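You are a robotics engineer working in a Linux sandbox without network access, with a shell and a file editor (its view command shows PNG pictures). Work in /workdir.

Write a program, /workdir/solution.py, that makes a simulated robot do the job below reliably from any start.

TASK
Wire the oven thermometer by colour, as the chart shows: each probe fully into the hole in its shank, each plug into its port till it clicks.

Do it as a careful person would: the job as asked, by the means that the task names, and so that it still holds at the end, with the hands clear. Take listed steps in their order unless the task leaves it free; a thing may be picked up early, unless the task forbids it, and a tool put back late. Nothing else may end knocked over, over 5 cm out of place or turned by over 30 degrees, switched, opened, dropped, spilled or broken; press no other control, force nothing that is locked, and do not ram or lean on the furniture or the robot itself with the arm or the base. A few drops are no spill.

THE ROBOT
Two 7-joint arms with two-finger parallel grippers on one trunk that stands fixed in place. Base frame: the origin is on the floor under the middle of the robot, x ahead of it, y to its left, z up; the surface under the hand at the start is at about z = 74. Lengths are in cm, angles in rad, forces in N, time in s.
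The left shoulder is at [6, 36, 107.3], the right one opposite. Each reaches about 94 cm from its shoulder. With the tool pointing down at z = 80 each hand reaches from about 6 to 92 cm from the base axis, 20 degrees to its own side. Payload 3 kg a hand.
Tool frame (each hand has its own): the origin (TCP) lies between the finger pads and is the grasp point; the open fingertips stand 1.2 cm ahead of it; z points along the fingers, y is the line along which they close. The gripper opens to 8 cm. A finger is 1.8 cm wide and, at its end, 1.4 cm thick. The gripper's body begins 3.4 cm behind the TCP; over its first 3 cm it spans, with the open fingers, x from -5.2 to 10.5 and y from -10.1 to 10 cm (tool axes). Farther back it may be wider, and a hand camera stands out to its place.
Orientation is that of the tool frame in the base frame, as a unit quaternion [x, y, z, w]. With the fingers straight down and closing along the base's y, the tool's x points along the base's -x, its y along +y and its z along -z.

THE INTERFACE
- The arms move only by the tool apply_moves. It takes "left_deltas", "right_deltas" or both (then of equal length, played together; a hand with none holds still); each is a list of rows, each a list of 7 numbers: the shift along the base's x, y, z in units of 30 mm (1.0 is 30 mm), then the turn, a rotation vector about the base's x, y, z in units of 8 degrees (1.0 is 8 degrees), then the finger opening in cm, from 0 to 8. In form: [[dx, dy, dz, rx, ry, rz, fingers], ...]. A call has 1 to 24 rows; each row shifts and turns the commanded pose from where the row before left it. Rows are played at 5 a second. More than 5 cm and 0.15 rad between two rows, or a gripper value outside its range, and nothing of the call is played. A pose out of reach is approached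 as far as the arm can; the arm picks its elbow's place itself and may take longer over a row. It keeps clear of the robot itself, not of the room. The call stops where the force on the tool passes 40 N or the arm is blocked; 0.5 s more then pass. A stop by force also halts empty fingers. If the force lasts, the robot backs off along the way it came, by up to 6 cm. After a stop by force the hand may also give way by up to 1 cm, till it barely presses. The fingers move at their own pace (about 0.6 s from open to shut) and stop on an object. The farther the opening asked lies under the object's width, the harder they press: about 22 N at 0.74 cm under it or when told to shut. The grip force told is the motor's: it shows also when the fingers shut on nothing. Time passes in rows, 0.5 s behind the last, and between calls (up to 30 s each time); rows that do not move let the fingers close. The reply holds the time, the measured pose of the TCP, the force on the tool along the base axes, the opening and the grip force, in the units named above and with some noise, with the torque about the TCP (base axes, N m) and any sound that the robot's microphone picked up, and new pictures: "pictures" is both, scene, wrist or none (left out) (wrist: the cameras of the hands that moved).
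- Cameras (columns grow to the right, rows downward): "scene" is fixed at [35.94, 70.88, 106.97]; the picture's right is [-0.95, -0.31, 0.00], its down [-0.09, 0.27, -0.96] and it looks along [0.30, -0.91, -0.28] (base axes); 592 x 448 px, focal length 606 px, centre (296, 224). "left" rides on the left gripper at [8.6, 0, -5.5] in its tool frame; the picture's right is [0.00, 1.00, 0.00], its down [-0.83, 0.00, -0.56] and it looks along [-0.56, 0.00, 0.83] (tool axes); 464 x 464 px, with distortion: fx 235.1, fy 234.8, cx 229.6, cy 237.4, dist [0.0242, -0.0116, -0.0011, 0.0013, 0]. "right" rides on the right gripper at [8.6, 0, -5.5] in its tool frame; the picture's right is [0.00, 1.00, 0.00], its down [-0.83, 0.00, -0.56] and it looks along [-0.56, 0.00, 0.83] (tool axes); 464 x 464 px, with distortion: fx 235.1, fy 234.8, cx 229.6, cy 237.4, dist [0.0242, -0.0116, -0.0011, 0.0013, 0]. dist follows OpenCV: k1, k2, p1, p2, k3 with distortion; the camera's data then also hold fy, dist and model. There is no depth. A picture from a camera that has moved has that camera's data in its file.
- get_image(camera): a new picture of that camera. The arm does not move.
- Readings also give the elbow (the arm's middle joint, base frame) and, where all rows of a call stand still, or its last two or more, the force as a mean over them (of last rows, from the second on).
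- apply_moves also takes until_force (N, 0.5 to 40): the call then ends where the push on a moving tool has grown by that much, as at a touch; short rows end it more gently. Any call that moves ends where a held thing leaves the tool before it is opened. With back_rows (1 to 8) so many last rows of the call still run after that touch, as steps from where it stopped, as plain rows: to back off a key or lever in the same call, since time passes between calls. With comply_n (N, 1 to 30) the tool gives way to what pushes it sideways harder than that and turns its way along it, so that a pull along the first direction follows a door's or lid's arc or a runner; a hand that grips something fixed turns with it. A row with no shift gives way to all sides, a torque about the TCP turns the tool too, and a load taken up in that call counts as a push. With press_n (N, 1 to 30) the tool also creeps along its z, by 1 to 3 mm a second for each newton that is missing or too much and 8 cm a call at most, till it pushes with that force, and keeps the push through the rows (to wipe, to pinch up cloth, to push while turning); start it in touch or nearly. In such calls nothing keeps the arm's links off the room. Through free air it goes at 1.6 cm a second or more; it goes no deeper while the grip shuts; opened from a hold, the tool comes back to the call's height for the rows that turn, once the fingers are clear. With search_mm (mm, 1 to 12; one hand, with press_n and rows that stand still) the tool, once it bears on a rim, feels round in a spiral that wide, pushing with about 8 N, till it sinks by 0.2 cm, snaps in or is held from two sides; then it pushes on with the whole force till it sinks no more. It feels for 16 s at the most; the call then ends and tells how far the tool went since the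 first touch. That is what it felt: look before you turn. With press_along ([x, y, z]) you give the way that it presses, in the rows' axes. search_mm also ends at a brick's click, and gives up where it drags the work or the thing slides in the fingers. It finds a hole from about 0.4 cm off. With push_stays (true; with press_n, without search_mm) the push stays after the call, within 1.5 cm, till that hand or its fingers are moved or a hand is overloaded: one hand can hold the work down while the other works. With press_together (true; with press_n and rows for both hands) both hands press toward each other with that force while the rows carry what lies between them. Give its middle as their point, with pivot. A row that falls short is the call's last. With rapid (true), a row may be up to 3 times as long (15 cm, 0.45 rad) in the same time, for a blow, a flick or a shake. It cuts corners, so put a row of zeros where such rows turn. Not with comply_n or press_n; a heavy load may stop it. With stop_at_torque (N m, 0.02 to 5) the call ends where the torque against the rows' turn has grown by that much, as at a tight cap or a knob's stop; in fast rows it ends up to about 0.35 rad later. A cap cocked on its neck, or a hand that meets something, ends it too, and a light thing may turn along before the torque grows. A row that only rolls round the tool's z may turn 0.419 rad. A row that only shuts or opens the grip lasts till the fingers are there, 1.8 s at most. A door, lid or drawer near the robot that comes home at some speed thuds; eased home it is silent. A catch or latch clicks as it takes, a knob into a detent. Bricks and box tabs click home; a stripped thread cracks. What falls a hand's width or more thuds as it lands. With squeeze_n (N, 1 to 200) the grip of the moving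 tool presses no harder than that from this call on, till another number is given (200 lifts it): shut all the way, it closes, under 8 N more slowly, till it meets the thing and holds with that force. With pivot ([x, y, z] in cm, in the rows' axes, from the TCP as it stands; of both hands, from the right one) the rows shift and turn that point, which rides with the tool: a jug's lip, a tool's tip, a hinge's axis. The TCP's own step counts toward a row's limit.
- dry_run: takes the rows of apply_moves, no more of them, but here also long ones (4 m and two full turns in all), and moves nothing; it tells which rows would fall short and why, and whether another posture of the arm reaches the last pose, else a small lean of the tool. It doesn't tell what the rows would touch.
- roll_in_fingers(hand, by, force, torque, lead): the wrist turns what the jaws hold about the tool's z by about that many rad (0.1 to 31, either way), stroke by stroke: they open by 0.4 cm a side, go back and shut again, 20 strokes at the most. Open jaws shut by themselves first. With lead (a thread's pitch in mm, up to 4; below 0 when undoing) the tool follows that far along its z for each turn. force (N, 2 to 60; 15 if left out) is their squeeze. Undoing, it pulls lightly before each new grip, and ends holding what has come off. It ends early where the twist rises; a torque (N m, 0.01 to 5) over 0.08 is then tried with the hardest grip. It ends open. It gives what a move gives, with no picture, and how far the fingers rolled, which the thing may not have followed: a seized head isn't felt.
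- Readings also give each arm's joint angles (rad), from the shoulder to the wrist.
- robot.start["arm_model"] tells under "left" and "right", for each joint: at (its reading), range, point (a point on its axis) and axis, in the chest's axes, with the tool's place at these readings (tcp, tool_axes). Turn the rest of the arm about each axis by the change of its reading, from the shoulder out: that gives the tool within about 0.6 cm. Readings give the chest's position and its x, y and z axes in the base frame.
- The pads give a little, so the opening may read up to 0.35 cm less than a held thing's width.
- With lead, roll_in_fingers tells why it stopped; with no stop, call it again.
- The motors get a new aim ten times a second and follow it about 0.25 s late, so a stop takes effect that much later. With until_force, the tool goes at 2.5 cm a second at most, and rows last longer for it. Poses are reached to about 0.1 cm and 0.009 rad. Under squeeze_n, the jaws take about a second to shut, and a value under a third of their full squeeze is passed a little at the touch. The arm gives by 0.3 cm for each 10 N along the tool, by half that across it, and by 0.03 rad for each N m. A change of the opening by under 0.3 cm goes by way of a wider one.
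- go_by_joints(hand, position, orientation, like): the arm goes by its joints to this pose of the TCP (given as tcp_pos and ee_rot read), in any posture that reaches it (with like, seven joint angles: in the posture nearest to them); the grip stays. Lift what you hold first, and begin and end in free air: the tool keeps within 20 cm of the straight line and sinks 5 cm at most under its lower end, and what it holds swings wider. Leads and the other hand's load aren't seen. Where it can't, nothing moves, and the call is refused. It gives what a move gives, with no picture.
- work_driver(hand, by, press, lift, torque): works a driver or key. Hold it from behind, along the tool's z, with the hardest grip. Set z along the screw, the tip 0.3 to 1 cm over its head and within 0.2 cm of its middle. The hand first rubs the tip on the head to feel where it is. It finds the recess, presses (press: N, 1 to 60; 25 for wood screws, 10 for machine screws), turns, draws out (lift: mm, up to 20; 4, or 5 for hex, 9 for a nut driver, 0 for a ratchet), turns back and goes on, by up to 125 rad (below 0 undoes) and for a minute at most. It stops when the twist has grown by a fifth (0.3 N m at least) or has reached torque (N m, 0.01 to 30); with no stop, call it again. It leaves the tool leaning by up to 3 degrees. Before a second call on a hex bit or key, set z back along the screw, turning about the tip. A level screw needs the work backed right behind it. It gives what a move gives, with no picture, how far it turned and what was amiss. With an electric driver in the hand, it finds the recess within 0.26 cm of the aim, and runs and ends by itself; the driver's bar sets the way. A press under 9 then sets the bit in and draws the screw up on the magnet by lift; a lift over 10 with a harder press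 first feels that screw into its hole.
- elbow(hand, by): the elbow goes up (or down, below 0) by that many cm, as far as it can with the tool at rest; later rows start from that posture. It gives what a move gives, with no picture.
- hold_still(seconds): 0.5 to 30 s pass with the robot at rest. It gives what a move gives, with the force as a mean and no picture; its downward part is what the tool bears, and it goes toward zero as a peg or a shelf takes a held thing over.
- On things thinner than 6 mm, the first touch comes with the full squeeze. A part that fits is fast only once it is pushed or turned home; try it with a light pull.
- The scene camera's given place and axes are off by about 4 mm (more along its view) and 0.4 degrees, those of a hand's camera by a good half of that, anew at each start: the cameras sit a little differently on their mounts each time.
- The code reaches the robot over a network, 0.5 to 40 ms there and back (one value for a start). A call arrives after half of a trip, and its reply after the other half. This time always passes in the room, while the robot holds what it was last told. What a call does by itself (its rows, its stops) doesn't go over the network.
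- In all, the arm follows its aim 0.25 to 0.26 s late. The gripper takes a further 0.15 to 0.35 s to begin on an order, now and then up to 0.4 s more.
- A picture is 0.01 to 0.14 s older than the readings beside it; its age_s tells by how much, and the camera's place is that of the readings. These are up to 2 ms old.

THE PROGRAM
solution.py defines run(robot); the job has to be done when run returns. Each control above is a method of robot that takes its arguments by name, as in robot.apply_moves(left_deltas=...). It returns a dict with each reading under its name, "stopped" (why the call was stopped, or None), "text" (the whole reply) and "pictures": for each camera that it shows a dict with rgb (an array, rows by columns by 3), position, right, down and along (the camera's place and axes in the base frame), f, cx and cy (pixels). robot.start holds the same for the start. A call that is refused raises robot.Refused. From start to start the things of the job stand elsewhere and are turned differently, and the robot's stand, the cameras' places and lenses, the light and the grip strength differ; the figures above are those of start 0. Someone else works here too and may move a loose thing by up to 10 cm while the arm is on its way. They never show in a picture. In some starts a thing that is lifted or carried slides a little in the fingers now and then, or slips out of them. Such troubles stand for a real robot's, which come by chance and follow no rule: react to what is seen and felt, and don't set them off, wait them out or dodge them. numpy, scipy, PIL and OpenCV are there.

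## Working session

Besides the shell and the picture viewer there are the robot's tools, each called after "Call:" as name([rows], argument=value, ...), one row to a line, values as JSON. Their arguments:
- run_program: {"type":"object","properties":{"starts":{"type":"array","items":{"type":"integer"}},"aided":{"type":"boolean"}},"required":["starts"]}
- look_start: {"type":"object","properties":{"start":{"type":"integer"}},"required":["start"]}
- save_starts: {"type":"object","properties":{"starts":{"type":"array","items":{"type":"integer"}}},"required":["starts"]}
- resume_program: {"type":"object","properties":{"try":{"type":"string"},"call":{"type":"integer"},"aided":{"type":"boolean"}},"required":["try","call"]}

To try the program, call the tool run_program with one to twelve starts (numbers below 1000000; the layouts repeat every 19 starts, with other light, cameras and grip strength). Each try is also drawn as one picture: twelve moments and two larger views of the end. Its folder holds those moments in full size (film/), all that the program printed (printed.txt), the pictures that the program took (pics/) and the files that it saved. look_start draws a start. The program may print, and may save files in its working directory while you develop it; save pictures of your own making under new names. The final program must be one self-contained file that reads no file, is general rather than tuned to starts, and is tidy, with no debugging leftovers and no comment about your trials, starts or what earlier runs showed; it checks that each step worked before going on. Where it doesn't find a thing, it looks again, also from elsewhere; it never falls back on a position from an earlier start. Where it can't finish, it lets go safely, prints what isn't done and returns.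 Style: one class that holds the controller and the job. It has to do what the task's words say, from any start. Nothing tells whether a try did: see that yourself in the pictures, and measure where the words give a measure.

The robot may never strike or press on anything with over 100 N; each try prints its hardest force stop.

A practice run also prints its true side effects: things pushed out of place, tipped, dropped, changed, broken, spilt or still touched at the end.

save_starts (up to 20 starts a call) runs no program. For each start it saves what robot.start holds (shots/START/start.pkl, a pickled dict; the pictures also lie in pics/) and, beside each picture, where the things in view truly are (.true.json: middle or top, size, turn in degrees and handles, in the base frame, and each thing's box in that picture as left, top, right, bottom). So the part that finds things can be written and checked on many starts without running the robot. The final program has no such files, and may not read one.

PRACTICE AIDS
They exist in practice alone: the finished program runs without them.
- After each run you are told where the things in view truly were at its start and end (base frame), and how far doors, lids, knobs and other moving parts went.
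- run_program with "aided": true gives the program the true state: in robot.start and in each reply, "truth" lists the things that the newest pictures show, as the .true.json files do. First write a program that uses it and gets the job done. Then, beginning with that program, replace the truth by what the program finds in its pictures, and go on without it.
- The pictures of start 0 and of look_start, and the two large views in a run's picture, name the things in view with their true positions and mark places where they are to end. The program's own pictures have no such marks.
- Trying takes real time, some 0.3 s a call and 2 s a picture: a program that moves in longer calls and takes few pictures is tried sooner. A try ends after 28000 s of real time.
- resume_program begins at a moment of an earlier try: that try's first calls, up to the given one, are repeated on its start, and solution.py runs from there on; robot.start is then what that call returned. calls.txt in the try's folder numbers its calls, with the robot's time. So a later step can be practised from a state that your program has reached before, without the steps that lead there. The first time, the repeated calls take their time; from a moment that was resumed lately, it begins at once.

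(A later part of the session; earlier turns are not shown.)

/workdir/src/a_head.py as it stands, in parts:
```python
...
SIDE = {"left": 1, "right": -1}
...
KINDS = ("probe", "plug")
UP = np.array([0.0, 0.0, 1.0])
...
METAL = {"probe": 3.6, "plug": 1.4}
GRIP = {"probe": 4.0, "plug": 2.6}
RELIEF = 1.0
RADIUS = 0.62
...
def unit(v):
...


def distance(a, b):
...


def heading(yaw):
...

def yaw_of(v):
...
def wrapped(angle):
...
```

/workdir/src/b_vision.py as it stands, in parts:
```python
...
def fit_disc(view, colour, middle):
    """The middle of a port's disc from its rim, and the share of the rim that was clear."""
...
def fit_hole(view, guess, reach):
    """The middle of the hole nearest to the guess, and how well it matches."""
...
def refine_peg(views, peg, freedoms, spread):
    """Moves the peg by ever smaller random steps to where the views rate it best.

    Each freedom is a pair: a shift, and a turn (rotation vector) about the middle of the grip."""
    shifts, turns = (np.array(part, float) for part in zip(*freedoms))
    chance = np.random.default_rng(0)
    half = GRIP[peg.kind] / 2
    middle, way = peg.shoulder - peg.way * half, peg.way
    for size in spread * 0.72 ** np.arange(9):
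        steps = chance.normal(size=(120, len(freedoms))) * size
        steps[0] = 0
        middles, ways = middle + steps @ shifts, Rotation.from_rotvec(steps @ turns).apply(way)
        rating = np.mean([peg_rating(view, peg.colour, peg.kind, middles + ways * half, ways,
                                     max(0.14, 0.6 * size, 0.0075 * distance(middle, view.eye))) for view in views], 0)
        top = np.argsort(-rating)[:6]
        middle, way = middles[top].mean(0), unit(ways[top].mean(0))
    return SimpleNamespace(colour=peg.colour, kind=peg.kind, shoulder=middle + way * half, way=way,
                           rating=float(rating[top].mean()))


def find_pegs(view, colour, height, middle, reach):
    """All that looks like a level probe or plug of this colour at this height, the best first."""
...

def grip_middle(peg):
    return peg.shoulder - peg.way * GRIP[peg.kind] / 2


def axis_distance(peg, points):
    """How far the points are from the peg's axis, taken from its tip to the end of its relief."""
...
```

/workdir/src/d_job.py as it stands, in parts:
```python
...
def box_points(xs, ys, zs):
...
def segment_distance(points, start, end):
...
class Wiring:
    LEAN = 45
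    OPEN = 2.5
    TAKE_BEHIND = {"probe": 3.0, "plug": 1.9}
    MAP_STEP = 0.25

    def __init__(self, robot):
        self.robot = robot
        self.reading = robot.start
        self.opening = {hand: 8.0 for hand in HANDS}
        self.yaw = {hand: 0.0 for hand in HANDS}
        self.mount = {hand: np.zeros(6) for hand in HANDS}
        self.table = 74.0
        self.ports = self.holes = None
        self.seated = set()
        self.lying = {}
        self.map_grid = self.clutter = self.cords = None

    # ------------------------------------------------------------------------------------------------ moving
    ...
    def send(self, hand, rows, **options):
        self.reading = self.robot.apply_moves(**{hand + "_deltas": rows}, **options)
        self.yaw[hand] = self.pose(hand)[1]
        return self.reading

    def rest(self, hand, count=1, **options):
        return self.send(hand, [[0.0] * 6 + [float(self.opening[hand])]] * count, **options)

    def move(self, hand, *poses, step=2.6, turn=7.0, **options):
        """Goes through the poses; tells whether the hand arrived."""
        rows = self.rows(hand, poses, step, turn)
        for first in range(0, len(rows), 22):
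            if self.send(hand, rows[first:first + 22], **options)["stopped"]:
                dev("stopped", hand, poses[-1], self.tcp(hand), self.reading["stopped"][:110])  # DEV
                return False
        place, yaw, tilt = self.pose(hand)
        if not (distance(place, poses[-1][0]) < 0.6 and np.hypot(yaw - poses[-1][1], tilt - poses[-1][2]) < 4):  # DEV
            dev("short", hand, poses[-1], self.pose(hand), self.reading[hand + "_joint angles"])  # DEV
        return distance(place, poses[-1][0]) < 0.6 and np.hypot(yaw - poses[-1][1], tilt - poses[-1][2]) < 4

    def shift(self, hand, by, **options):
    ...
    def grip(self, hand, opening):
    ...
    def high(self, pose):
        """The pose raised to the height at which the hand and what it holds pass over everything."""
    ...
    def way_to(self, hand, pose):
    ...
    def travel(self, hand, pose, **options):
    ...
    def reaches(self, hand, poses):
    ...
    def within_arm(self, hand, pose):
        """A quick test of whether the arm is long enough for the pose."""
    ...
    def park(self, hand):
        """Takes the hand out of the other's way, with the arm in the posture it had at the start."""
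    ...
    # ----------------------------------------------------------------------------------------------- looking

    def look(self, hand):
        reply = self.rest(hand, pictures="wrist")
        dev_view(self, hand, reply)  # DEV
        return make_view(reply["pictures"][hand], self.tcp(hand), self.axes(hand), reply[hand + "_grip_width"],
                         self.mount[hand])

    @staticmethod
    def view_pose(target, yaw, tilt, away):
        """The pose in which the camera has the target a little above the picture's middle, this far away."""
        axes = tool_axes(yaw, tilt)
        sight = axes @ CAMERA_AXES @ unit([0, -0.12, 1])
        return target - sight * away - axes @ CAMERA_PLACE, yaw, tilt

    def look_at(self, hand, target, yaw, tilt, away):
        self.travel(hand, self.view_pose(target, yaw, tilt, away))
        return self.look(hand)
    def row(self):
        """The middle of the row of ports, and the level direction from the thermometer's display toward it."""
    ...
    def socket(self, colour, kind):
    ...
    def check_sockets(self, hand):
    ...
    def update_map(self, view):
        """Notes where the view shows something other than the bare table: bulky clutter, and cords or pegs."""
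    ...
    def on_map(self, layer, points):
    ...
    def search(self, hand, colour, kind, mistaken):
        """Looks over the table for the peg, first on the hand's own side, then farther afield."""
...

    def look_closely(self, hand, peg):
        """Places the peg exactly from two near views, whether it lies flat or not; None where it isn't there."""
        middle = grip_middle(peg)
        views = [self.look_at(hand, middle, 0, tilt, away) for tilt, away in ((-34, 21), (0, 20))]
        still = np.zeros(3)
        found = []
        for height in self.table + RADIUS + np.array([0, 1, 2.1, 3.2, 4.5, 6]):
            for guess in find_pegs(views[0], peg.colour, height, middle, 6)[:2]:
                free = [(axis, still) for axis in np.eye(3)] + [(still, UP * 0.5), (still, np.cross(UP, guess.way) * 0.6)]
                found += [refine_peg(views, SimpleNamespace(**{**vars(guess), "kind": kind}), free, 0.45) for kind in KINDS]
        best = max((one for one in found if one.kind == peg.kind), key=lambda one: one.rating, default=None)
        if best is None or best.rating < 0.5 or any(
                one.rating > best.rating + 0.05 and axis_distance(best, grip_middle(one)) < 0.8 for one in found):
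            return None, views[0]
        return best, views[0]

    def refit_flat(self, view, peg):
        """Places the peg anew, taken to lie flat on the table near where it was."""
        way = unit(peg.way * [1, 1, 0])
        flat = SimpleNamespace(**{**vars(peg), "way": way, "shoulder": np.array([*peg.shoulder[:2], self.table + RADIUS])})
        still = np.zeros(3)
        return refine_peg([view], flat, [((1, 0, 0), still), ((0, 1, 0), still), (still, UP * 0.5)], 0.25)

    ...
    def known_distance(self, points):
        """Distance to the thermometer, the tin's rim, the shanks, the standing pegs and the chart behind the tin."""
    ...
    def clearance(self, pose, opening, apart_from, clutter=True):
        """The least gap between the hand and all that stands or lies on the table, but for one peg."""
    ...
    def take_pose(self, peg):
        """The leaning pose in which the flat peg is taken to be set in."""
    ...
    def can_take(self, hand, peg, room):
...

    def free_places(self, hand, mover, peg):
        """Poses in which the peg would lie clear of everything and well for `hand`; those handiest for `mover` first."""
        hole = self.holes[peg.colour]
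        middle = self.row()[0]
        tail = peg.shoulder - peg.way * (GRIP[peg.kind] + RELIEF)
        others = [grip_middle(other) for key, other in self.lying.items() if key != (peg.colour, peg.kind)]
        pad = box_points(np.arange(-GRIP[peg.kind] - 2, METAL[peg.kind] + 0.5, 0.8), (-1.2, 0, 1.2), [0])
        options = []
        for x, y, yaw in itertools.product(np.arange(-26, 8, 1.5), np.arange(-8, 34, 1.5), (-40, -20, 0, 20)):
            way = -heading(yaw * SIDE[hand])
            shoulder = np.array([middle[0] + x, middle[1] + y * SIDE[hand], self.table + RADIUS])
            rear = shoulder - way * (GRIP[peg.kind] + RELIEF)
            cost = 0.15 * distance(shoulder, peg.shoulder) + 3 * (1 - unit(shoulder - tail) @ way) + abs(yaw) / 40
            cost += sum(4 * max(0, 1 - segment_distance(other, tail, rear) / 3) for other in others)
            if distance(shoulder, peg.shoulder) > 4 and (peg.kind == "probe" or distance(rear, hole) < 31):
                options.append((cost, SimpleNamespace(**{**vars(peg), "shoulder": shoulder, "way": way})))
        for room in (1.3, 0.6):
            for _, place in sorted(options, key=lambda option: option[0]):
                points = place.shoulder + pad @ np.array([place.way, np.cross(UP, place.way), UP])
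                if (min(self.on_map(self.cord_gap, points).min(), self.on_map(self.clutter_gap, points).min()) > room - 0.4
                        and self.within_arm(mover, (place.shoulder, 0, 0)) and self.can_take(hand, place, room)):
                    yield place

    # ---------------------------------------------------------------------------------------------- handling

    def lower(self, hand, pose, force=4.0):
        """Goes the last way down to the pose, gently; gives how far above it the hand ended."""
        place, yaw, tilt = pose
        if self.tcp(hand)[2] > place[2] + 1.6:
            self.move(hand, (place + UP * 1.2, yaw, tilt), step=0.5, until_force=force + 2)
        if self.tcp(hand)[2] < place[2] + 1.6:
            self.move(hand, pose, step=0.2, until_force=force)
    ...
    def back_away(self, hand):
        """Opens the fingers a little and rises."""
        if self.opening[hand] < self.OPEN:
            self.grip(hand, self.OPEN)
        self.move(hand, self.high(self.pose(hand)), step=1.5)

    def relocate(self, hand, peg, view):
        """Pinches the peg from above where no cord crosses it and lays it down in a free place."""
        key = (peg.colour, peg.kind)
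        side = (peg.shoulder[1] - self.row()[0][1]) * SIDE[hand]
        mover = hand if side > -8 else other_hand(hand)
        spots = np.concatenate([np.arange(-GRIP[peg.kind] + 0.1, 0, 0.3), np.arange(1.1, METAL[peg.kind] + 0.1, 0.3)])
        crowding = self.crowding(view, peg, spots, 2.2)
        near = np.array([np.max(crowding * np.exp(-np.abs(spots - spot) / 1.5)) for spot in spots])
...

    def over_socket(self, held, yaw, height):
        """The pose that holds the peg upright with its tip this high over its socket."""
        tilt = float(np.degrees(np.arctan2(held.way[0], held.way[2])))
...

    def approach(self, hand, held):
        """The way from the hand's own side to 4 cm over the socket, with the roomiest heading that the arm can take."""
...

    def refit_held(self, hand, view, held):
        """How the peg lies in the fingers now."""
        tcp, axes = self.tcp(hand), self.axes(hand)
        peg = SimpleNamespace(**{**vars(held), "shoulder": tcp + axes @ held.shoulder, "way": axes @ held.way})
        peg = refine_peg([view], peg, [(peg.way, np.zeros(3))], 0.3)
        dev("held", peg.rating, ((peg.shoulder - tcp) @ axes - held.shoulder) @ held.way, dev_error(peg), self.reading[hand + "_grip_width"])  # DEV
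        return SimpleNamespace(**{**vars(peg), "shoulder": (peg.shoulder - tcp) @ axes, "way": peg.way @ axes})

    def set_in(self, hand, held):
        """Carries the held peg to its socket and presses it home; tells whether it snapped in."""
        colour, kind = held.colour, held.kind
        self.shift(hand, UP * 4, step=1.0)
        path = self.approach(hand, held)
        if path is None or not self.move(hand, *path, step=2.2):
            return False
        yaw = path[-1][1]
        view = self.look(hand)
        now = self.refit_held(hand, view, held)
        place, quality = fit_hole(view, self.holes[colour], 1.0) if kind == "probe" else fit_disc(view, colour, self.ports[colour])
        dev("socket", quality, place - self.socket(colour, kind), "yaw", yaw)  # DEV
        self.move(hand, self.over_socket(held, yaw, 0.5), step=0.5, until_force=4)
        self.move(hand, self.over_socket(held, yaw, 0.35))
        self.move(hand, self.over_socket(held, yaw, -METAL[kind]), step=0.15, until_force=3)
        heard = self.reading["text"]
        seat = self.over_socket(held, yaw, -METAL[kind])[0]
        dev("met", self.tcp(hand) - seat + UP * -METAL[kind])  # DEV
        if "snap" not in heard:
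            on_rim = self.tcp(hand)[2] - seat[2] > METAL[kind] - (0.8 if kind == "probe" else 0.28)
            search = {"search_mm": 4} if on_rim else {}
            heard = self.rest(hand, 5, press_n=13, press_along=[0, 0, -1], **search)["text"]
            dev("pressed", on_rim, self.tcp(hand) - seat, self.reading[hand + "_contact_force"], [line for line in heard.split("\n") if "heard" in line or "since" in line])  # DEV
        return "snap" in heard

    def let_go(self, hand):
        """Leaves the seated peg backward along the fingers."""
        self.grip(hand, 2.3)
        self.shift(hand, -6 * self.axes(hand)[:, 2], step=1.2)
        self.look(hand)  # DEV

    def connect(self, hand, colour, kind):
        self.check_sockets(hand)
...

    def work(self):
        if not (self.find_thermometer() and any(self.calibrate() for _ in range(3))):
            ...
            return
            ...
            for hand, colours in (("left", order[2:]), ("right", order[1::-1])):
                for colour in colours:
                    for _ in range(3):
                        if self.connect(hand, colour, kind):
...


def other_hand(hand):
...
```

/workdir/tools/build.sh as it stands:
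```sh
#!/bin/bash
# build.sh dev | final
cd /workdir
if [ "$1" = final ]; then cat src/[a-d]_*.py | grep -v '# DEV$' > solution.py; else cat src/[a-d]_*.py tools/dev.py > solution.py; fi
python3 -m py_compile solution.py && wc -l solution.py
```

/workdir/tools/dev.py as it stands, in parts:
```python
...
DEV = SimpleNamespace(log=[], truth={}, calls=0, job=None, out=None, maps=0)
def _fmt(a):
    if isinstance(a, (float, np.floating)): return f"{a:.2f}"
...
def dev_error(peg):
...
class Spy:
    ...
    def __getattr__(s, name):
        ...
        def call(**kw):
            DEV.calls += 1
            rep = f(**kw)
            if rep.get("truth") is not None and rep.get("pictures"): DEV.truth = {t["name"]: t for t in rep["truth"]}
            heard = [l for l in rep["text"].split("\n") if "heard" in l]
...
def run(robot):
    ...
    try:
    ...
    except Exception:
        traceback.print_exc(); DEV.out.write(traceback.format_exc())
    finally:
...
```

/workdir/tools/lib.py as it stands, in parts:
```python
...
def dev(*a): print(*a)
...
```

View /workdir/view/a.png

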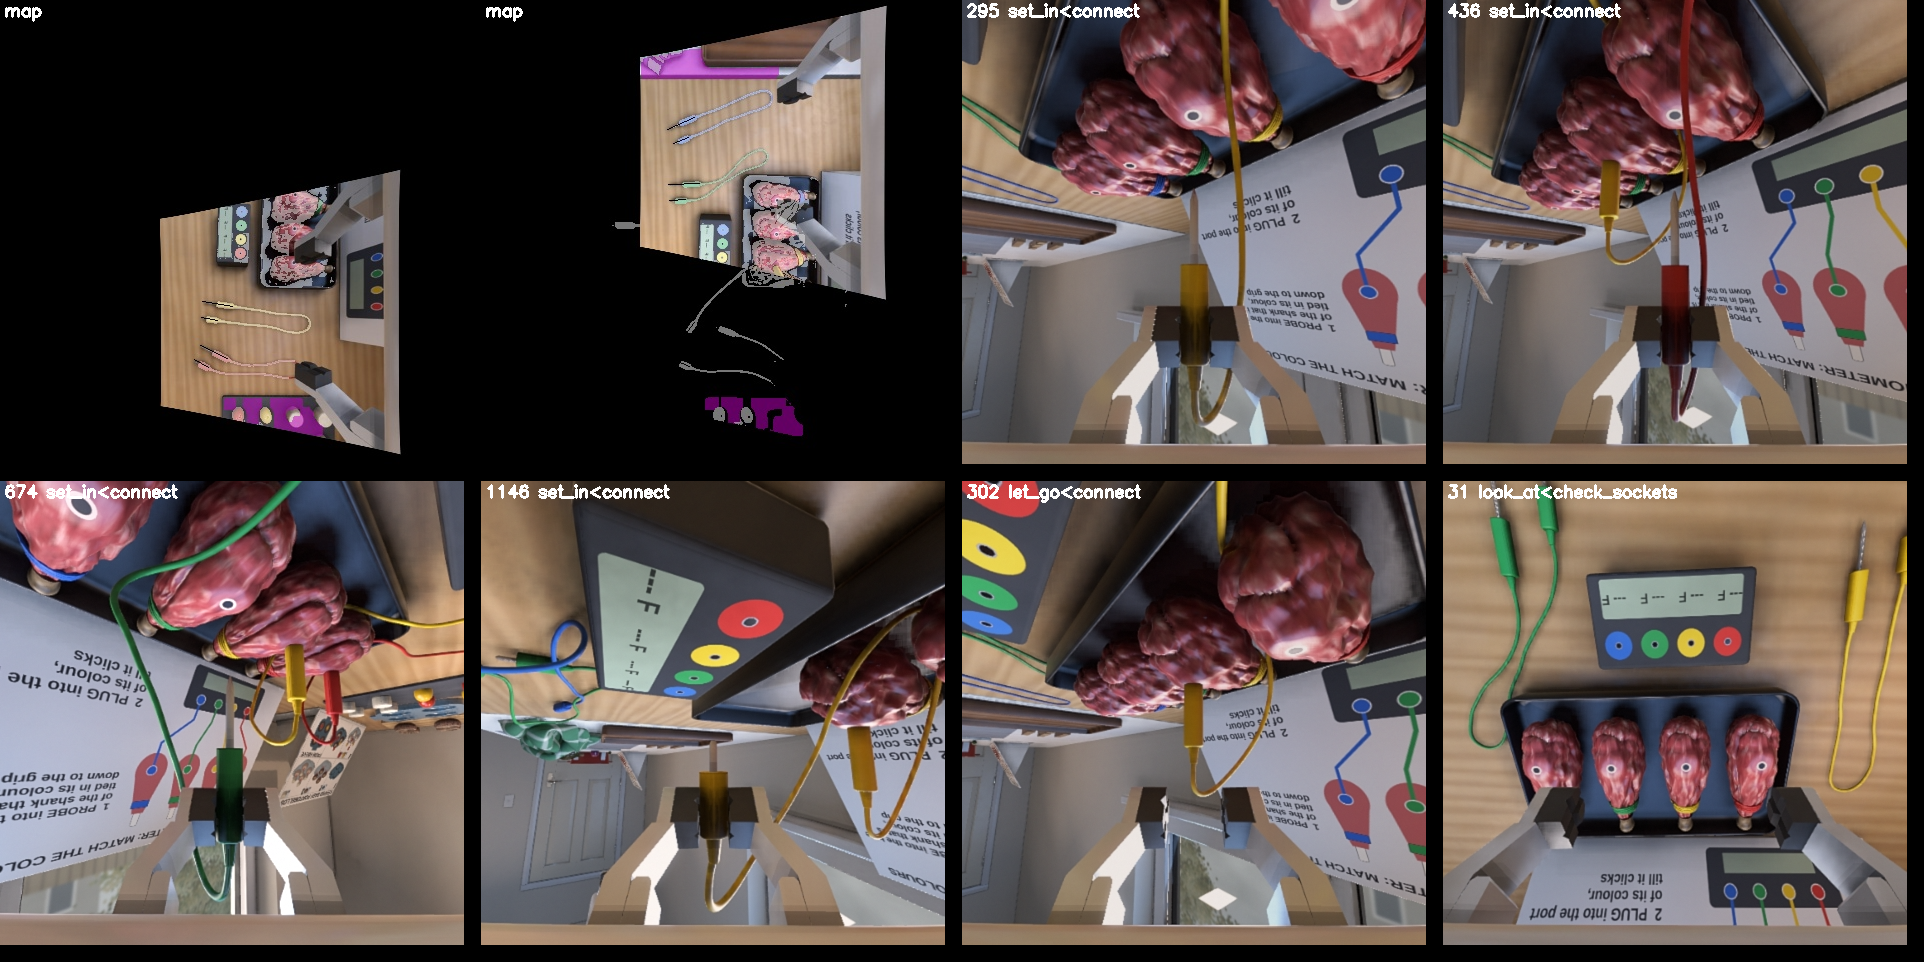

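```bash
cd /workdir
python3 - <<'EOF'
s=open('src/d_job.py').read()
def sub(a,b,new):
    global s
    i=s.index(a); j=s.index(b,i); s=s[:i]+new+s[j:]
s=s.replace('''        self.map_grid = self.clutter = self.cords = None
''','''        self.snapped = False
        self.map_grid = self.clutter = self.cords = self.clutter_gap = self.cord_gap = None
''')
s=s.replace('''        self.yaw[hand] = self.pose(hand)[1]
        return self.reading
''','''        self.yaw[hand] = self.pose(hand)[1]
        self.snapped = self.snapped or any("heard" in line and "snap" in line for line in self.reading["text"].split("\\n"))
        return self.reading
''')
sub('    def look_closely','    def refit_flat','''    def nearest_hand(self, hand, peg):
        return hand if (peg.shoulder[1] - self.row()[0][1]) * SIDE[hand] > -8 else other_hand(hand)

    def inspect(self, hand, peg):
        """Places the peg exactly from near by. Gives it, or None where it isn't there, and a view of it."""
        if self.known_distance(peg.shoulder + np.outer(np.linspace(1, -GRIP[peg.kind] - 1, 5), peg.way)).min() > 0.9:
            if self.can_take(hand, peg, 0.5):
                self.opening[hand] = self.OPEN
                place, yaw, tilt = self.take_pose(peg)
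                self.travel(hand, (place + UP * 4, yaw, tilt))
                view = self.look(hand)
            else:
                view = self.look_at(hand, grip_middle(peg), 0, -22, 20)
            for seen in find_pegs(view, peg.colour, self.table + RADIUS, grip_middle(peg), 12):
                if seen.kind == peg.kind and seen.rating > 0.72:
                    return seen, view
        return self.inspect_in_depth(hand, peg)

    def inspect_in_depth(self, hand, peg):
        """Places a peg that may lie on something from two views, one on either side of it."""
        middle, still = grip_middle(peg), np.zeros(3)
        self.opening[hand] = 8.0
        views = [self.look_at(hand, middle + unit(np.cross(UP, peg.way)) * aside, 0, -25, 23) for aside in (-5, 5)]
        found = []
        for height in self.table + RADIUS + np.array([0, 0.8, 1.6, 2.4, 3.2, 4.2, 5.2, 6.2]):
            for guess in find_pegs(views[0], peg.colour, height, middle, 7)[:2]:
                free = [(axis, still) for axis in np.eye(3)] + [(still, UP * 0.5), (still, np.cross(UP, guess.way) * 0.6)]
                found += [refine_peg(views, changed(guess, kind=kind), free, 0.45) for kind in KINDS]
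        best = max((one for one in found if one.kind == peg.kind), key=lambda one: one.rating, default=None)
        dev("depth", best and (best.rating, best.shoulder, best.way, dev_error(best)))  # DEV
        if best is None or best.rating < 0.5 or any(
                one.rating > best.rating + 0.05 and axis_distance(best, grip_middle(one)) < 0.8 for one in found):
            return None, views[0]
        flat = self.refit_flat(views, best)
        return (flat if flat.rating > best.rating - 0.06 else best), views[0]

''')
s=s.replace("def refit_flat(self, view, peg):","def refit_flat(self, views, peg):")
sub('        way = unit(peg.way * [1, 1, 0])','    @staticmethod\n    def crowding','''        flat = changed(peg, way=unit(peg.way * [1, 1, 0]), shoulder=np.array([*peg.shoulder[:2], self.table + RADIUS]))
        still = np.zeros(3)
        return refine_peg(views, flat, [((1, 0, 0), still), ((0, 1, 0), still), (still, UP * 0.5)], 0.25)

''')
sub('    def free_places','    # ---------------------------------------------------------------------------------------------- handling','''    def free_places(self, hand, mover, peg, least):
        """Poses at least this far off in which the peg would lie clear and well for `hand`, the handiest first."""
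        middle, hole = self.row()[0], self.holes[peg.colour]
        length = GRIP[peg.kind] + RELIEF
        tail = peg.shoulder - peg.way * length
        others = [grip_middle(other) for key, other in self.lying.items() if key != (peg.colour, peg.kind)]
        own_yaw = yaw_of(-peg.way)
        options = []
        for x, y, yaw in itertools.product(np.arange(-22, 8, 1.5), np.arange(-8, 36, 1.5), (-60, -40, -20, 0, 20)):
            way = -heading(yaw * SIDE[hand])
            shoulder = np.array([middle[0] + x, middle[1] + y * SIDE[hand], self.table + RADIUS])
            rear = shoulder - way * length
            if distance(shoulder, peg.shoulder) > least and (peg.kind == "probe" or distance(rear, hole) < 32):
                cost = 0.2 * distance(rear, tail) + 0.3 * max(0, (tail - rear) @ way) + 0.6 * max(0, 13 - y)
                cost += abs(wrapped(yaw * SIDE[hand] - own_yaw)) / 50 + 0.3 * max(0, 38 - shoulder[0])
                cost += sum(3 * max(0, 1 - segment_distance(other, tail, rear) / 3) for other in others)
                options.append((cost, changed(peg, shoulder=shoulder, way=way)))
        bed = box_points(np.arange(-length - 1, METAL[peg.kind] + 0.5, 0.8), (-1.2, 0, 1.2), [0])
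        for room in (1.2, 0.6):
            for _, place in sorted(options, key=lambda option: option[0]):
                points = place.shoulder + bed @ np.array([place.way, np.cross(UP, place.way), UP])
                if (min(self.on_map(self.cord_gap, points).min(), self.on_map(self.clutter_gap, points).min()) > room - 0.4
                        and self.known_distance(points).min() > 1 and self.within_arm(mover, (place.shoulder, 0, 0))
                        and self.can_take(hand, place, room)):
                    yield place

''')
sub('    def relocate','    def over_socket','''    def pinches(self, hand, peg, view):
        """Spots along the peg with a pose for pinching it there from above, those clearest of cords first."""
        spots = np.concatenate([np.arange(-GRIP[peg.kind] + 0.1, 0, 0.3), np.arange(1.1, METAL[peg.kind] + 0.1, 0.3)])
        crowding = self.crowding(view, peg, spots, 2.2)
        dev("crowding", crowding.round(1))  # DEV
        near = np.array([np.max(crowding * np.exp(-np.abs(spots - spot) / 1.5)) for spot in spots])
        costs = 4 * (crowding > 0.3) + 2 * near + 0.15 * np.abs(spots + GRIP[peg.kind] / 2) + 0.6 * (spots > 0)
        options = []
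        for (spot, cost), half_turns, tilt in itertools.product(zip(spots, costs), (0, -1, 1, -2), (0, 20, -20)):
            place = peg.shoulder + peg.way * spot
            reach = 1.2 * np.cos(np.radians(tilt)) + 0.9 * abs(np.sin(np.radians(tilt)))
            place[2] = max(place[2] - 0.36 - abs(tilt) / 120, self.table + 0.1) + reach
            pose = place, yaw_of(-peg.way) + 180 * half_turns, tilt
            if -185 < pose[1] < 85 and self.within_arm(hand, pose):
                gap = self.clearance(pose, self.PINCH_OPEN, (peg.colour, peg.kind), clutter=False)
                options.append((cost + abs(pose[1]) / 120 + abs(tilt) / 30 + 6 * max(0, 0.7 - gap), spot, pose))
        return [(spot, pose) for _, spot, pose in sorted(options, key=lambda option: option[0])]

    def relocate(self, hand, mover, peg, view, least):
        """`mover` pinches the peg from above and lays it down well for `hand`; gives where it should lie, or None."""
        places = list(itertools.islice(self.free_places(hand, mover, peg, least), 2))
        for (spot, pose), place in itertools.product(self.pinches(mover, peg, view)[:8], places):
            yaw = pose[1] + wrapped(yaw_of(place.way) - yaw_of(peg.way))
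            yaw += 360 * ((yaw < -200) - (yaw > 160))
            above = (pose[0] - peg.shoulder - peg.way * spot)[2] + 0.06
            down = place.shoulder + place.way * spot + UP * above, yaw, pose[2]
            if yaw < 85 and self.reaches(mover, [*self.way_to(mover, pose), self.high(pose), self.high(down), down]):
                break
        else:
            dev("no plan", len(places))  # DEV
            return None
        self.opening[mover] = self.PINCH_OPEN
        self.travel(mover, (pose[0] + UP * 4, *pose[1:]))
        laid = self.lower(mover, pose) < 0.3 and self.grip(mover, 0.0) > 0.12
        dev("relocate", spot, pose, down, laid, self.reading[mover + "_grip_width"])  # DEV
        if laid:
            level = max(pose[0][2] + 3, self.table + 8)
            over = [(np.array([*end[0][:2], level]), *end[1:]) for end in (pose, down)]
            path = [tuple(a + share * (b - a) for a, b in zip(*over)) for share in np.linspace(0, 1, 8)]
            if min(self.clearance(step, 6, (peg.colour, peg.kind), clutter=False) for step in path) < 2:
                over = [self.high(step) for step in over]
            self.move(mover, *over, (down[0] + UP * 3, *down[1:]), step=1.6)
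            laid = self.reading[mover + "_grip_width"] > 0.12 and self.lower(mover, down, 3.0) < 1
        self.back_away(mover)
        return place if laid else None

    def take(self, hand, peg):
        """Takes the flat peg with the leaning hand; gives how it lies in the tool frame, or None."""
        pose = self.take_pose(peg)
        self.opening[hand] = self.OPEN
        if distance(self.tcp(hand), pose[0] + UP * 4) > 1.5:
            self.travel(hand, (pose[0] + UP * 4, *pose[1:]))
        if self.lower(hand, pose) < 0.22 and 1.0 < self.grip(hand, 0.0) < 1.4:
            peg = self.refit_flat([self.look(hand)], peg)
            shoulder, way = (peg.shoulder - self.tcp(hand)) @ self.axes(hand), peg.way @ self.axes(hand)
            dev("took", self.reading[hand + "_grip_width"], peg.rating, shoulder, way, dev_error(peg))  # DEV
            if peg.rating > 0.5 and abs(shoulder[1]) < 0.25 and abs(way[1]) < 0.08:
                return changed(peg, shoulder=shoulder * [1, 0, 1], way=unit(way * [1, 0, 1]))
        dev("take failed", self.tcp(hand) - pose[0], self.reading[hand + "_grip_width"])  # DEV
        self.back_away(hand)
        return None

    def fetch(self, hand, colour, kind):
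        """Finds the peg, frees it if need be and takes it; gives how it lies in the tool frame, or None."""
        peg, mistaken, failed = None, [], False
        for _ in range(8):
            expected = peg or self.search(hand, colour, kind, mistaken)
            if expected is None:
                return None
            mover = self.nearest_hand(hand, expected)
            if mover != hand:
                self.park(hand)
            peg, view = self.inspect(mover, expected)
            if peg is None:
                dev("mistaken", colour, kind, expected.shoulder, expected.rating)  # DEV
                mistaken.append(grip_middle(expected))
            else:
                self.lying[colour, kind] = peg
                self.update_map(view)
                crowded = self.crowding(view, peg, np.linspace(-GRIP[kind] - 1, -1, 4), 2.8).max() > 0.3
                flat = abs(peg.way[2]) < 1e-3 and abs(peg.shoulder[2] - self.table - RADIUS) < 1e-3
                handy = flat and mover == hand and self.can_take(hand, peg, 0.4)
                dev("found", colour, kind, expected.rating, peg.rating, peg.shoulder, yaw_of(-peg.way), dev_error(peg), "crowding", self.crowding(view, peg, np.linspace(-GRIP[kind] - 1, -1, 4), 2.8), "flat", flat, "handy", handy)  # DEV
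                if handy and not crowded and not failed and self.reaches(hand, [self.take_pose(peg)]):
                    held = self.take(hand, peg)
                    if held:
                        return held
                    peg, failed = None, True
                else:
                    peg, failed = self.relocate(hand, mover, peg, view, 8 if crowded else 2), False
            if mover != hand:
                self.park(mover)
        return None

''')
sub('    def refit_held','    def work(self)','''    def refit_held(self, hand, view, held):
        """How the peg lies in the fingers now."""
        tcp, axes = self.tcp(hand), self.axes(hand)
        peg = changed(held, shoulder=tcp + axes @ held.shoulder, way=axes @ held.way)
        dev_held(self, hand, view, peg)  # DEV
        peg = refine_peg([view], peg, [(peg.way, np.zeros(3))], 0.4)
        dev("held", peg.rating, ((peg.shoulder - tcp) @ axes - held.shoulder) @ held.way, dev_error(peg), self.reading[hand + "_grip_width"])  # DEV
        return changed(peg, shoulder=(peg.shoulder - tcp) @ axes, way=peg.way @ axes)

    def recheck_socket(self, view, colour, kind):
        """Corrects the socket's place from the view on the way down to it; tells whether it is still there."""
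        known = self.socket(colour, kind)
        place, quality = fit_hole(view, known, 1.2) if kind == "probe" else fit_disc(view, colour, known)
        dev("socket", quality, place - known)  # DEV
        if quality < 0.5:
            return False
        known += (place - known) * (0.6 if distance(place, known) < 0.15 else 1)
        return True

    def press_home(self, hand, held, yaw):
        """Lowers the peg into its socket. Gives whether it went in at all, and whether it is home."""
        self.snapped = False
        metal = METAL[held.kind]
        seat = self.over_socket(held, yaw, -metal)

        def depth():
            return metal - (self.tcp(hand) - seat[0])[2]

        if self.move(hand, self.over_socket(held, yaw, 0.5), step=0.5, until_force=4):
            self.move(hand, self.over_socket(held, yaw, 0.3))
            self.move(hand, self.over_socket(held, yaw, -min(metal, 1.3)), step=0.15, until_force=3)
        dev("met", (self.tcp(hand) - seat[0])[:2], depth())  # DEV
        if depth() < -0.5:
            return False, False
        if depth() < (0.8 if held.kind == "probe" else 0.36):
            self.rest(hand, 5, press_n=13, press_along=[0, 0, -1], search_mm=4)
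            dev("searched", (self.tcp(hand) - seat[0])[:2], depth(), self.snapped, self.reading[hand + "_contact_force"])  # DEV
        elif not self.snapped:
            self.shift(hand, UP * (depth() - metal - 0.3), step=0.2, until_force=17)
            dev("pushed", (self.tcp(hand) - seat[0])[:2], depth(), self.snapped, self.reading[hand + "_contact_force"])  # DEV
        entered = self.snapped or depth() > (1.0 if held.kind == "probe" else 0.55)
        for force in (15, 20, 26):
            if entered and not self.snapped:
                self.rest(hand, 14, press_n=force, press_along=[0, 0, -1])
                dev("pressed", force, (self.tcp(hand) - seat[0])[:2], depth(), self.snapped)  # DEV
        if entered:
            self.socket(held.colour, held.kind)[:2] += (self.tcp(hand) - seat[0])[:2]
        return entered, self.snapped

    def set_in(self, hand, held):
        """Carries the held peg to its socket and presses it in. Gives whether it went in, and whether it is home."""
        self.shift(hand, UP * 4, step=1.0)
        for _ in range(3):
            path = self.approach(hand, held)
            if path is None or not self.move(hand, *path, step=2.2) or self.reading[hand + "_grip_width"] < 0.9:
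                break
            view = self.look(hand)
            held = self.refit_held(hand, view, held)
            if not self.recheck_socket(view, held.colour, held.kind):
                self.check_sockets(hand)
                continue
            entered, home = self.press_home(hand, held, path[-1][1])
            if entered:
                return entered, home
            self.shift(hand, UP * 4, step=1.0)
        return False, False

    def let_go(self, hand):
        """Leaves the seated peg backward along the fingers."""
        self.grip(hand, 2.3)
        self.shift(hand, -6 * self.axes(hand)[:, 2], step=1.2)
        self.look(hand)  # DEV

    def put_down(self, hand, held, taken_from):
        """Lays the held peg flat again, in a free place near where it was."""
        if self.reading[hand + "_grip_width"] > 0.12:
            place, yaw, tilt = self.take_pose(next(self.free_places(hand, hand, taken_from, 0), taken_from))
            self.travel(hand, (place + UP * 5, yaw, tilt), step=2.0)
            self.lower(hand, (place + UP * 0.05, yaw, tilt), 2.0)
        self.back_away(hand)

    def connect(self, hand, colour, kind):
        held = self.fetch(hand, colour, kind)
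        if held is None:
            return False
        taken_from = self.lying.pop((colour, kind))
        entered, home = self.set_in(hand, held)
        dev("RESULT", colour, kind, entered, home)  # DEV
        if entered:
            self.seated.add((colour, kind))
            self.let_go(hand)
        else:
            self.put_down(hand, held, taken_from)
        return entered

''')
s=s.replace('''                for colour in colours:
                    for _ in range(3):''','''                self.opening[hand] = 8.0
                if self.seated:
                    self.check_sockets(hand)
                for colour in colours:
                    for _ in range(3):''')
s=s.replace("    OPEN = 2.5\n","    OPEN, PINCH_OPEN = 2.5, 2.2\n")
s=s.replace("""                dev("stopped", hand, poses[-1], self.tcp(hand), self.reading["stopped"][:110])  # DEV""","""                "until_force" in options or dev("stopped", hand, poses[-1], self.tcp(hand), self.reading["stopped"][:160])  # DEV""")
s=s.replace('''        self.move(hand, self.high(self.pose(hand)), step=1.5)
''','''        self.shift(hand, UP * 4, step=1.3)
''')
open('src/d_job.py','w').write(s)
v=open('src/b_vision.py').read()
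v=v.replace('''def grip_middle(peg):''','''def changed(peg, **fields):
    return SimpleNamespace(**{**vars(peg), **fields})


def grip_middle(peg):''')
v=v.replace('''    return SimpleNamespace(colour=peg.colour, kind=peg.kind, shoulder=middle + way * half, way=way,
                           rating=float(rating[top].mean()))''','''    return changed(peg, shoulder=middle + way * half, way=way, rating=float(rating[top].mean()))''')
open('src/b_vision.py','w').write(v)
d=open('tools/dev.py').read()
d=d.replace("            DEV.calls += 1\n","            DEV.calls += 1\n            if DEV.job.reading['time'] > CAP: raise RuntimeError('time cap')\n")
d=d.replace("def _fmt(a):","CAP = 750\ndef dev_held(job, hand, view, peg):\n    DEV.log[-1]['held'] = peg\ndef _fmt(a):")
d=d.replace("traceback.print_exc(); DEV","print(traceback.format_exc()[-300:]); DEV")
open('tools/dev.py','w').write(d)
EOF
tools/build.sh dev
```

```text
1146 solution.py
```

Call:
run_program(starts=[8,2,6,13], aided=true)

```text
start 8: the program ran to its end; ended at 483 s after 262 calls; force stops 0; side effects: none; picture: runs/007_start8/film.png
truly, at the start (base frame, cm): red probe lead middle [59.7, 35.0, 74.2]; red plug middle [44.9, 33.8, 74.6], turned 116.0 degrees; red probe middle [48.1, 30.9, 74.6], turned 116.0 degrees; yellow probe lead middle [61.7, 22.7, 74.2]; yellow plug middle [47.0, 22.5, 74.6], turned 98.0 degrees; yellow probe middle [49.1, 18.8, 74.6], turned 98.0 degrees; green probe lead middle [57.0, -14.0, 74.2]; green plug middle [43.9, -7.4, 74.6], turned 88.0 degrees; green probe middle [45.4, -11.4, 74.6], turned 88.0 degrees; blue probe lead middle [57.4, -29.8, 74.2]; blue plug middle [44.6, -22.4, 74.6], turned 67.0 degrees; blue probe middle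 [44.5, -26.7, 74.6], turned 67.0 degrees; red tomato half middle [53.5, 45.3, 75.7], turned 90.0 degrees; yellow tomato half middle [60.1, 45.3, 75.7], turned 90.0 degrees; red-tied lamb shank middle [67.6, 10.8, 77.2], turned 1.0 degrees; blue-tied lamb shank middle [68.0, -9.6, 77.2], turned 1.0 degrees
truly, at the end (base frame, cm): red probe lead middle [59.4, 7.2, 82.3]; red plug middle [53.9, 7.4, 78.3], turned -155.0 degrees; red probe middle [64.4, 10.7, 80.7], turned 39.0 degrees; yellow probe lead middle [62.7, 7.6, 81.1]; yellow plug middle [54.0, 4.3, 78.3], turned -1.0 degrees; yellow probe middle [64.6, 3.9, 80.6], turned 45.0 degrees; green probe lead middle [61.6, -1.1, 81.0]; green plug middle [54.0, 1.2, 78.3], turned 65.0 degrees; green probe middle [64.7, -2.9, 80.6], turned 137.0 degrees; blue probe lead middle [62.6, -7.3, 80.3]; blue plug middle [54.0, -1.9, 78.3], turned 65.0 degrees; blue probe middle [64.9, -9.7, 80.6], turned 137.0 degrees; red tomato half middle [53.5, 45.3, 75.7], turned 90.0 degrees; yellow tomato half middle [60.1, 45.3, 75.7], turned 90.0 degrees; goat cheese round middle [66.8, 45.3, 75.7], turned -120.0 degrees; blue-tied lamb shank middle [68.0, -9.6, 77.2], turned 2.0 degrees
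Seated: 8

start 2: the program ran to its end; ended at 515 s after 275 calls; force stops 0; side effects: none; picture: runs/007_start2/film.png
truly, at the start (base frame, cm): red probe lead middle [56.5, 25.4, 74.5]; red plug middle [43.8, 31.5, 74.6], turned 64.0 degrees; red probe middle [43.5, 27.2, 74.6], turned 64.0 degrees; yellow probe lead middle [68.1, 36.1, 74.2]; yellow plug middle [54.2, 31.3, 74.6], turned 116.0 degrees; yellow probe middle [57.4, 28.4, 74.6], turned 116.0 degrees; green probe lead middle [56.6, -14.3, 74.2]; green plug middle [41.9, -15.2, 74.6], turned 101.0 degrees; green probe middle [44.2, -18.8, 74.6], turned 101.0 degrees; blue probe lead middle [68.4, -24.2, 74.2]; blue plug middle [54.9, -18.1, 74.6], turned 73.0 degrees; blue probe middle [55.3, -22.4, 74.6], turned 73.0 degrees; blue-tied lamb shank middle [69.5, -4.9, 77.2], turned 1.0 degrees; red-tied lamb shank middle [69.1, 15.5, 77.2], turned 1.0 degrees; green-tied lamb shank middle [69.4, 1.9, 77.2], turned 1.0 degrees; red tomato half middle [53.5, 50.3, 75.7], turned 90.0 degrees
truly, at the end (base frame, cm): red probe lead middle [63.5, 15.1, 80.5]; red plug middle [56.2, 13.1, 78.3], turned -153.0 degrees; red probe middle [66.0, 15.4, 80.6], turned 43.0 degrees; yellow probe lead middle [67.9, 12.7, 83.4]; yellow plug middle [56.3, 10.0, 78.4], turned 25.0 degrees; yellow probe middle [66.3, 8.4, 80.6], turned 43.0 degrees; green probe lead middle [63.8, 3.3, 80.0]; green plug middle [56.3, 6.9, 78.3], turned 65.0 degrees; green probe middle [66.2, 1.7, 80.6], turned 137.0 degrees; blue probe lead middle [64.4, -1.8, 80.6]; blue plug middle [56.4, 3.8, 78.3], turned 148.0 degrees; blue probe middle [66.4, -4.9, 80.6], turned 126.0 degrees; yellow tomato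 half middle [60.1, 50.3, 75.7], turned 90.0 degrees; goat cheese round middle [66.8, 50.3, 75.7], turned -120.0 degrees; slate board middle [63.5, 53.7, 74.3], turned -90.0 degrees; blue-tied lamb shank middle [69.5, -4.9, 77.2], turned -3.0 degrees
Seated: 8

start 6: the program ran to its end; ended at 400 s after 225 calls; force stops 0; side effects: none; picture: runs/007_start6/film.png
truly, at the start (base frame, cm): red probe lead middle [67.9, 28.3, 74.2]; red plug middle [53.2, 26.0, 74.6], turned 120.0 degrees; red probe middle [56.6, 23.2, 74.6], turned 120.0 degrees; yellow probe lead middle [64.3, 9.2, 74.2]; yellow plug middle [51.6, 9.8, 74.6], turned 68.0 degrees; yellow probe middle [51.6, 5.5, 74.6], turned 68.0 degrees; green probe lead middle [65.2, -27.9, 74.4]; green plug middle [51.9, -22.7, 74.6], turned 71.0 degrees; green probe middle [52.1, -27.0, 74.6], turned 71.0 degrees; blue probe lead middle [75.2, -29.3, 74.2]; blue plug middle [61.1, -27.4, 74.6], turned 122.0 degrees; blue probe middle [64.6, -30.0, 74.6], turned 122.0 degrees; oven thermometer middle [63.1, -4.3, 75.6], turned -91.0 degrees; blue-tied lamb shank middle [79.4, -15.5, 77.2], turned -2.0 degrees; green-tied lamb shank middle [79.6, -8.7, 77.2], turned -2.0 degrees; red tomato half middle [63.5, 40.3, 75.7], turned 90.0 degrees
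truly, at the end (base frame, cm): red probe lead middle [73.7, 1.3, 81.0]; red plug middle [64.9, 0.3, 78.3], turned -67.0 degrees; red probe middle [76.8, 4.9, 80.6], turned 42.0 degrees; yellow probe lead middle [74.0, 3.3, 80.7]; yellow plug middle [64.9, -2.8, 78.4], turned 20.0 degrees; yellow probe middle [76.7, -1.9, 80.6], turned 43.0 degrees; green probe lead middle [73.8, -8.5, 80.7]; green plug middle [64.8, -5.9, 78.3], turned -26.0 degrees; green probe middle [76.4, -8.7, 80.6], turned 136.0 degrees; blue probe lead middle [72.3, -16.1, 80.5]; blue plug middle [64.7, -9.0, 78.4], turned 154.0 degrees; blue probe middle [76.1, -15.7, 80.6], turned 136.0 degrees; red tomato half middle [63.5, 40.3, 75.7], turned 90.0 degrees; yellow tomato half middle [70.1, 40.3, 75.7], turned 90.0 degrees; green tea towel middle [48.8, -59.1, 76.0], its own corners [[49.5, -44.9, 74.1], [41.2, -58.7, 74.1], [58.4, -67.7, 74.1], [52.0, -51.0, 74.3]], 23% lying open; goat cheese round middle [76.8, 40.3, 75.7], turned -120.0 degrees
Seated: 8

start 13: the program ran to its end; ended at 553 s after 309 calls; force stops 0; side effects: none; picture: runs/007_start13/film.png
truly, at the start (base frame, cm): red probe lead middle [81.5, 22.8, 74.2]; red plug middle [71.0, 33.1, 74.6], turned 52.0 degrees; red probe middle [69.7, 29.0, 74.6], turned 51.0 degrees; yellow probe lead middle [70.3, 14.9, 76.0]; yellow plug middle [57.2, 20.1, 74.6], turned 73.0 degrees; yellow probe middle [57.6, 15.8, 74.6], turned 73.0 degrees; green probe lead middle [76.5, -17.3, 74.2]; green plug middle [63.8, -9.9, 74.6], turned 70.0 degrees; green probe middle [63.9, -14.2, 74.6], turned 70.0 degrees; blue probe lead middle [63.9, -33.7, 74.2]; blue plug middle [52.9, -23.9, 74.6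], turned 55.0 degrees; blue probe middle [52.0, -28.1, 74.6], turned 55.0 degrees; blue-tied lamb shank middle [79.3, -9.1, 77.2], turned 0.0 degrees; green tea towel middle [48.8, -54.1, 76.0], its own corners [[49.5, -39.9, 74.1], [41.2, -53.7, 74.1], [58.4, -62.7, 74.1], [52.0, -46.0, 74.3]], 23% lying open; oven thermometer middle [64.5, 3.2, 75.6], turned -88.0 degrees; green-tied lamb shank middle [79.3, -2.3, 77.2], turned 0.0 degrees
truly, at the end (base frame, cm): red probe lead middle [76.6, 12.5, 80.7]; red plug middle [66.1, 7.9, 78.3], turned -65.0 degrees; red probe middle [76.2, 11.2, 80.6], turned 43.0 degrees; yellow probe lead middle [76.6, 8.2, 82.3]; yellow plug middle [66.2, 4.8, 78.4], turned 25.0 degrees; yellow probe middle [76.2, 4.4, 80.6], turned 44.0 degrees; green probe lead middle [74.5, -4.1, 81.4]; green plug middle [66.3, 1.7, 78.3], turned 63.0 degrees; green probe middle [76.0, -2.4, 80.7], turned 136.0 degrees; blue probe lead middle [72.9, -8.7, 80.0]; blue plug middle [66.4, -1.4, 78.3], turned -30.0 degrees; blue probe middle [76.2, -9.2, 80.6], turned 140.0 degrees; yellow tomato half middle [70.1, 45.3, 75.7], turned 90.0 degrees; green tea towel middle [48.8, -54.1, 76.0], its own corners [[49.5, -39.9, 74.1], [41.2, -53.7, 74.1], [58.4, -62.7, 74.1], [52.0, -46.0, 74.3]], 23% lying open; slate board middle [73.5, 48.7, 74.3], turned -90.0 degrees; blue-tied lamb shank middle [79.3, -9.1, 77.2], turned 1.0 degrees
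Seated: 8
```

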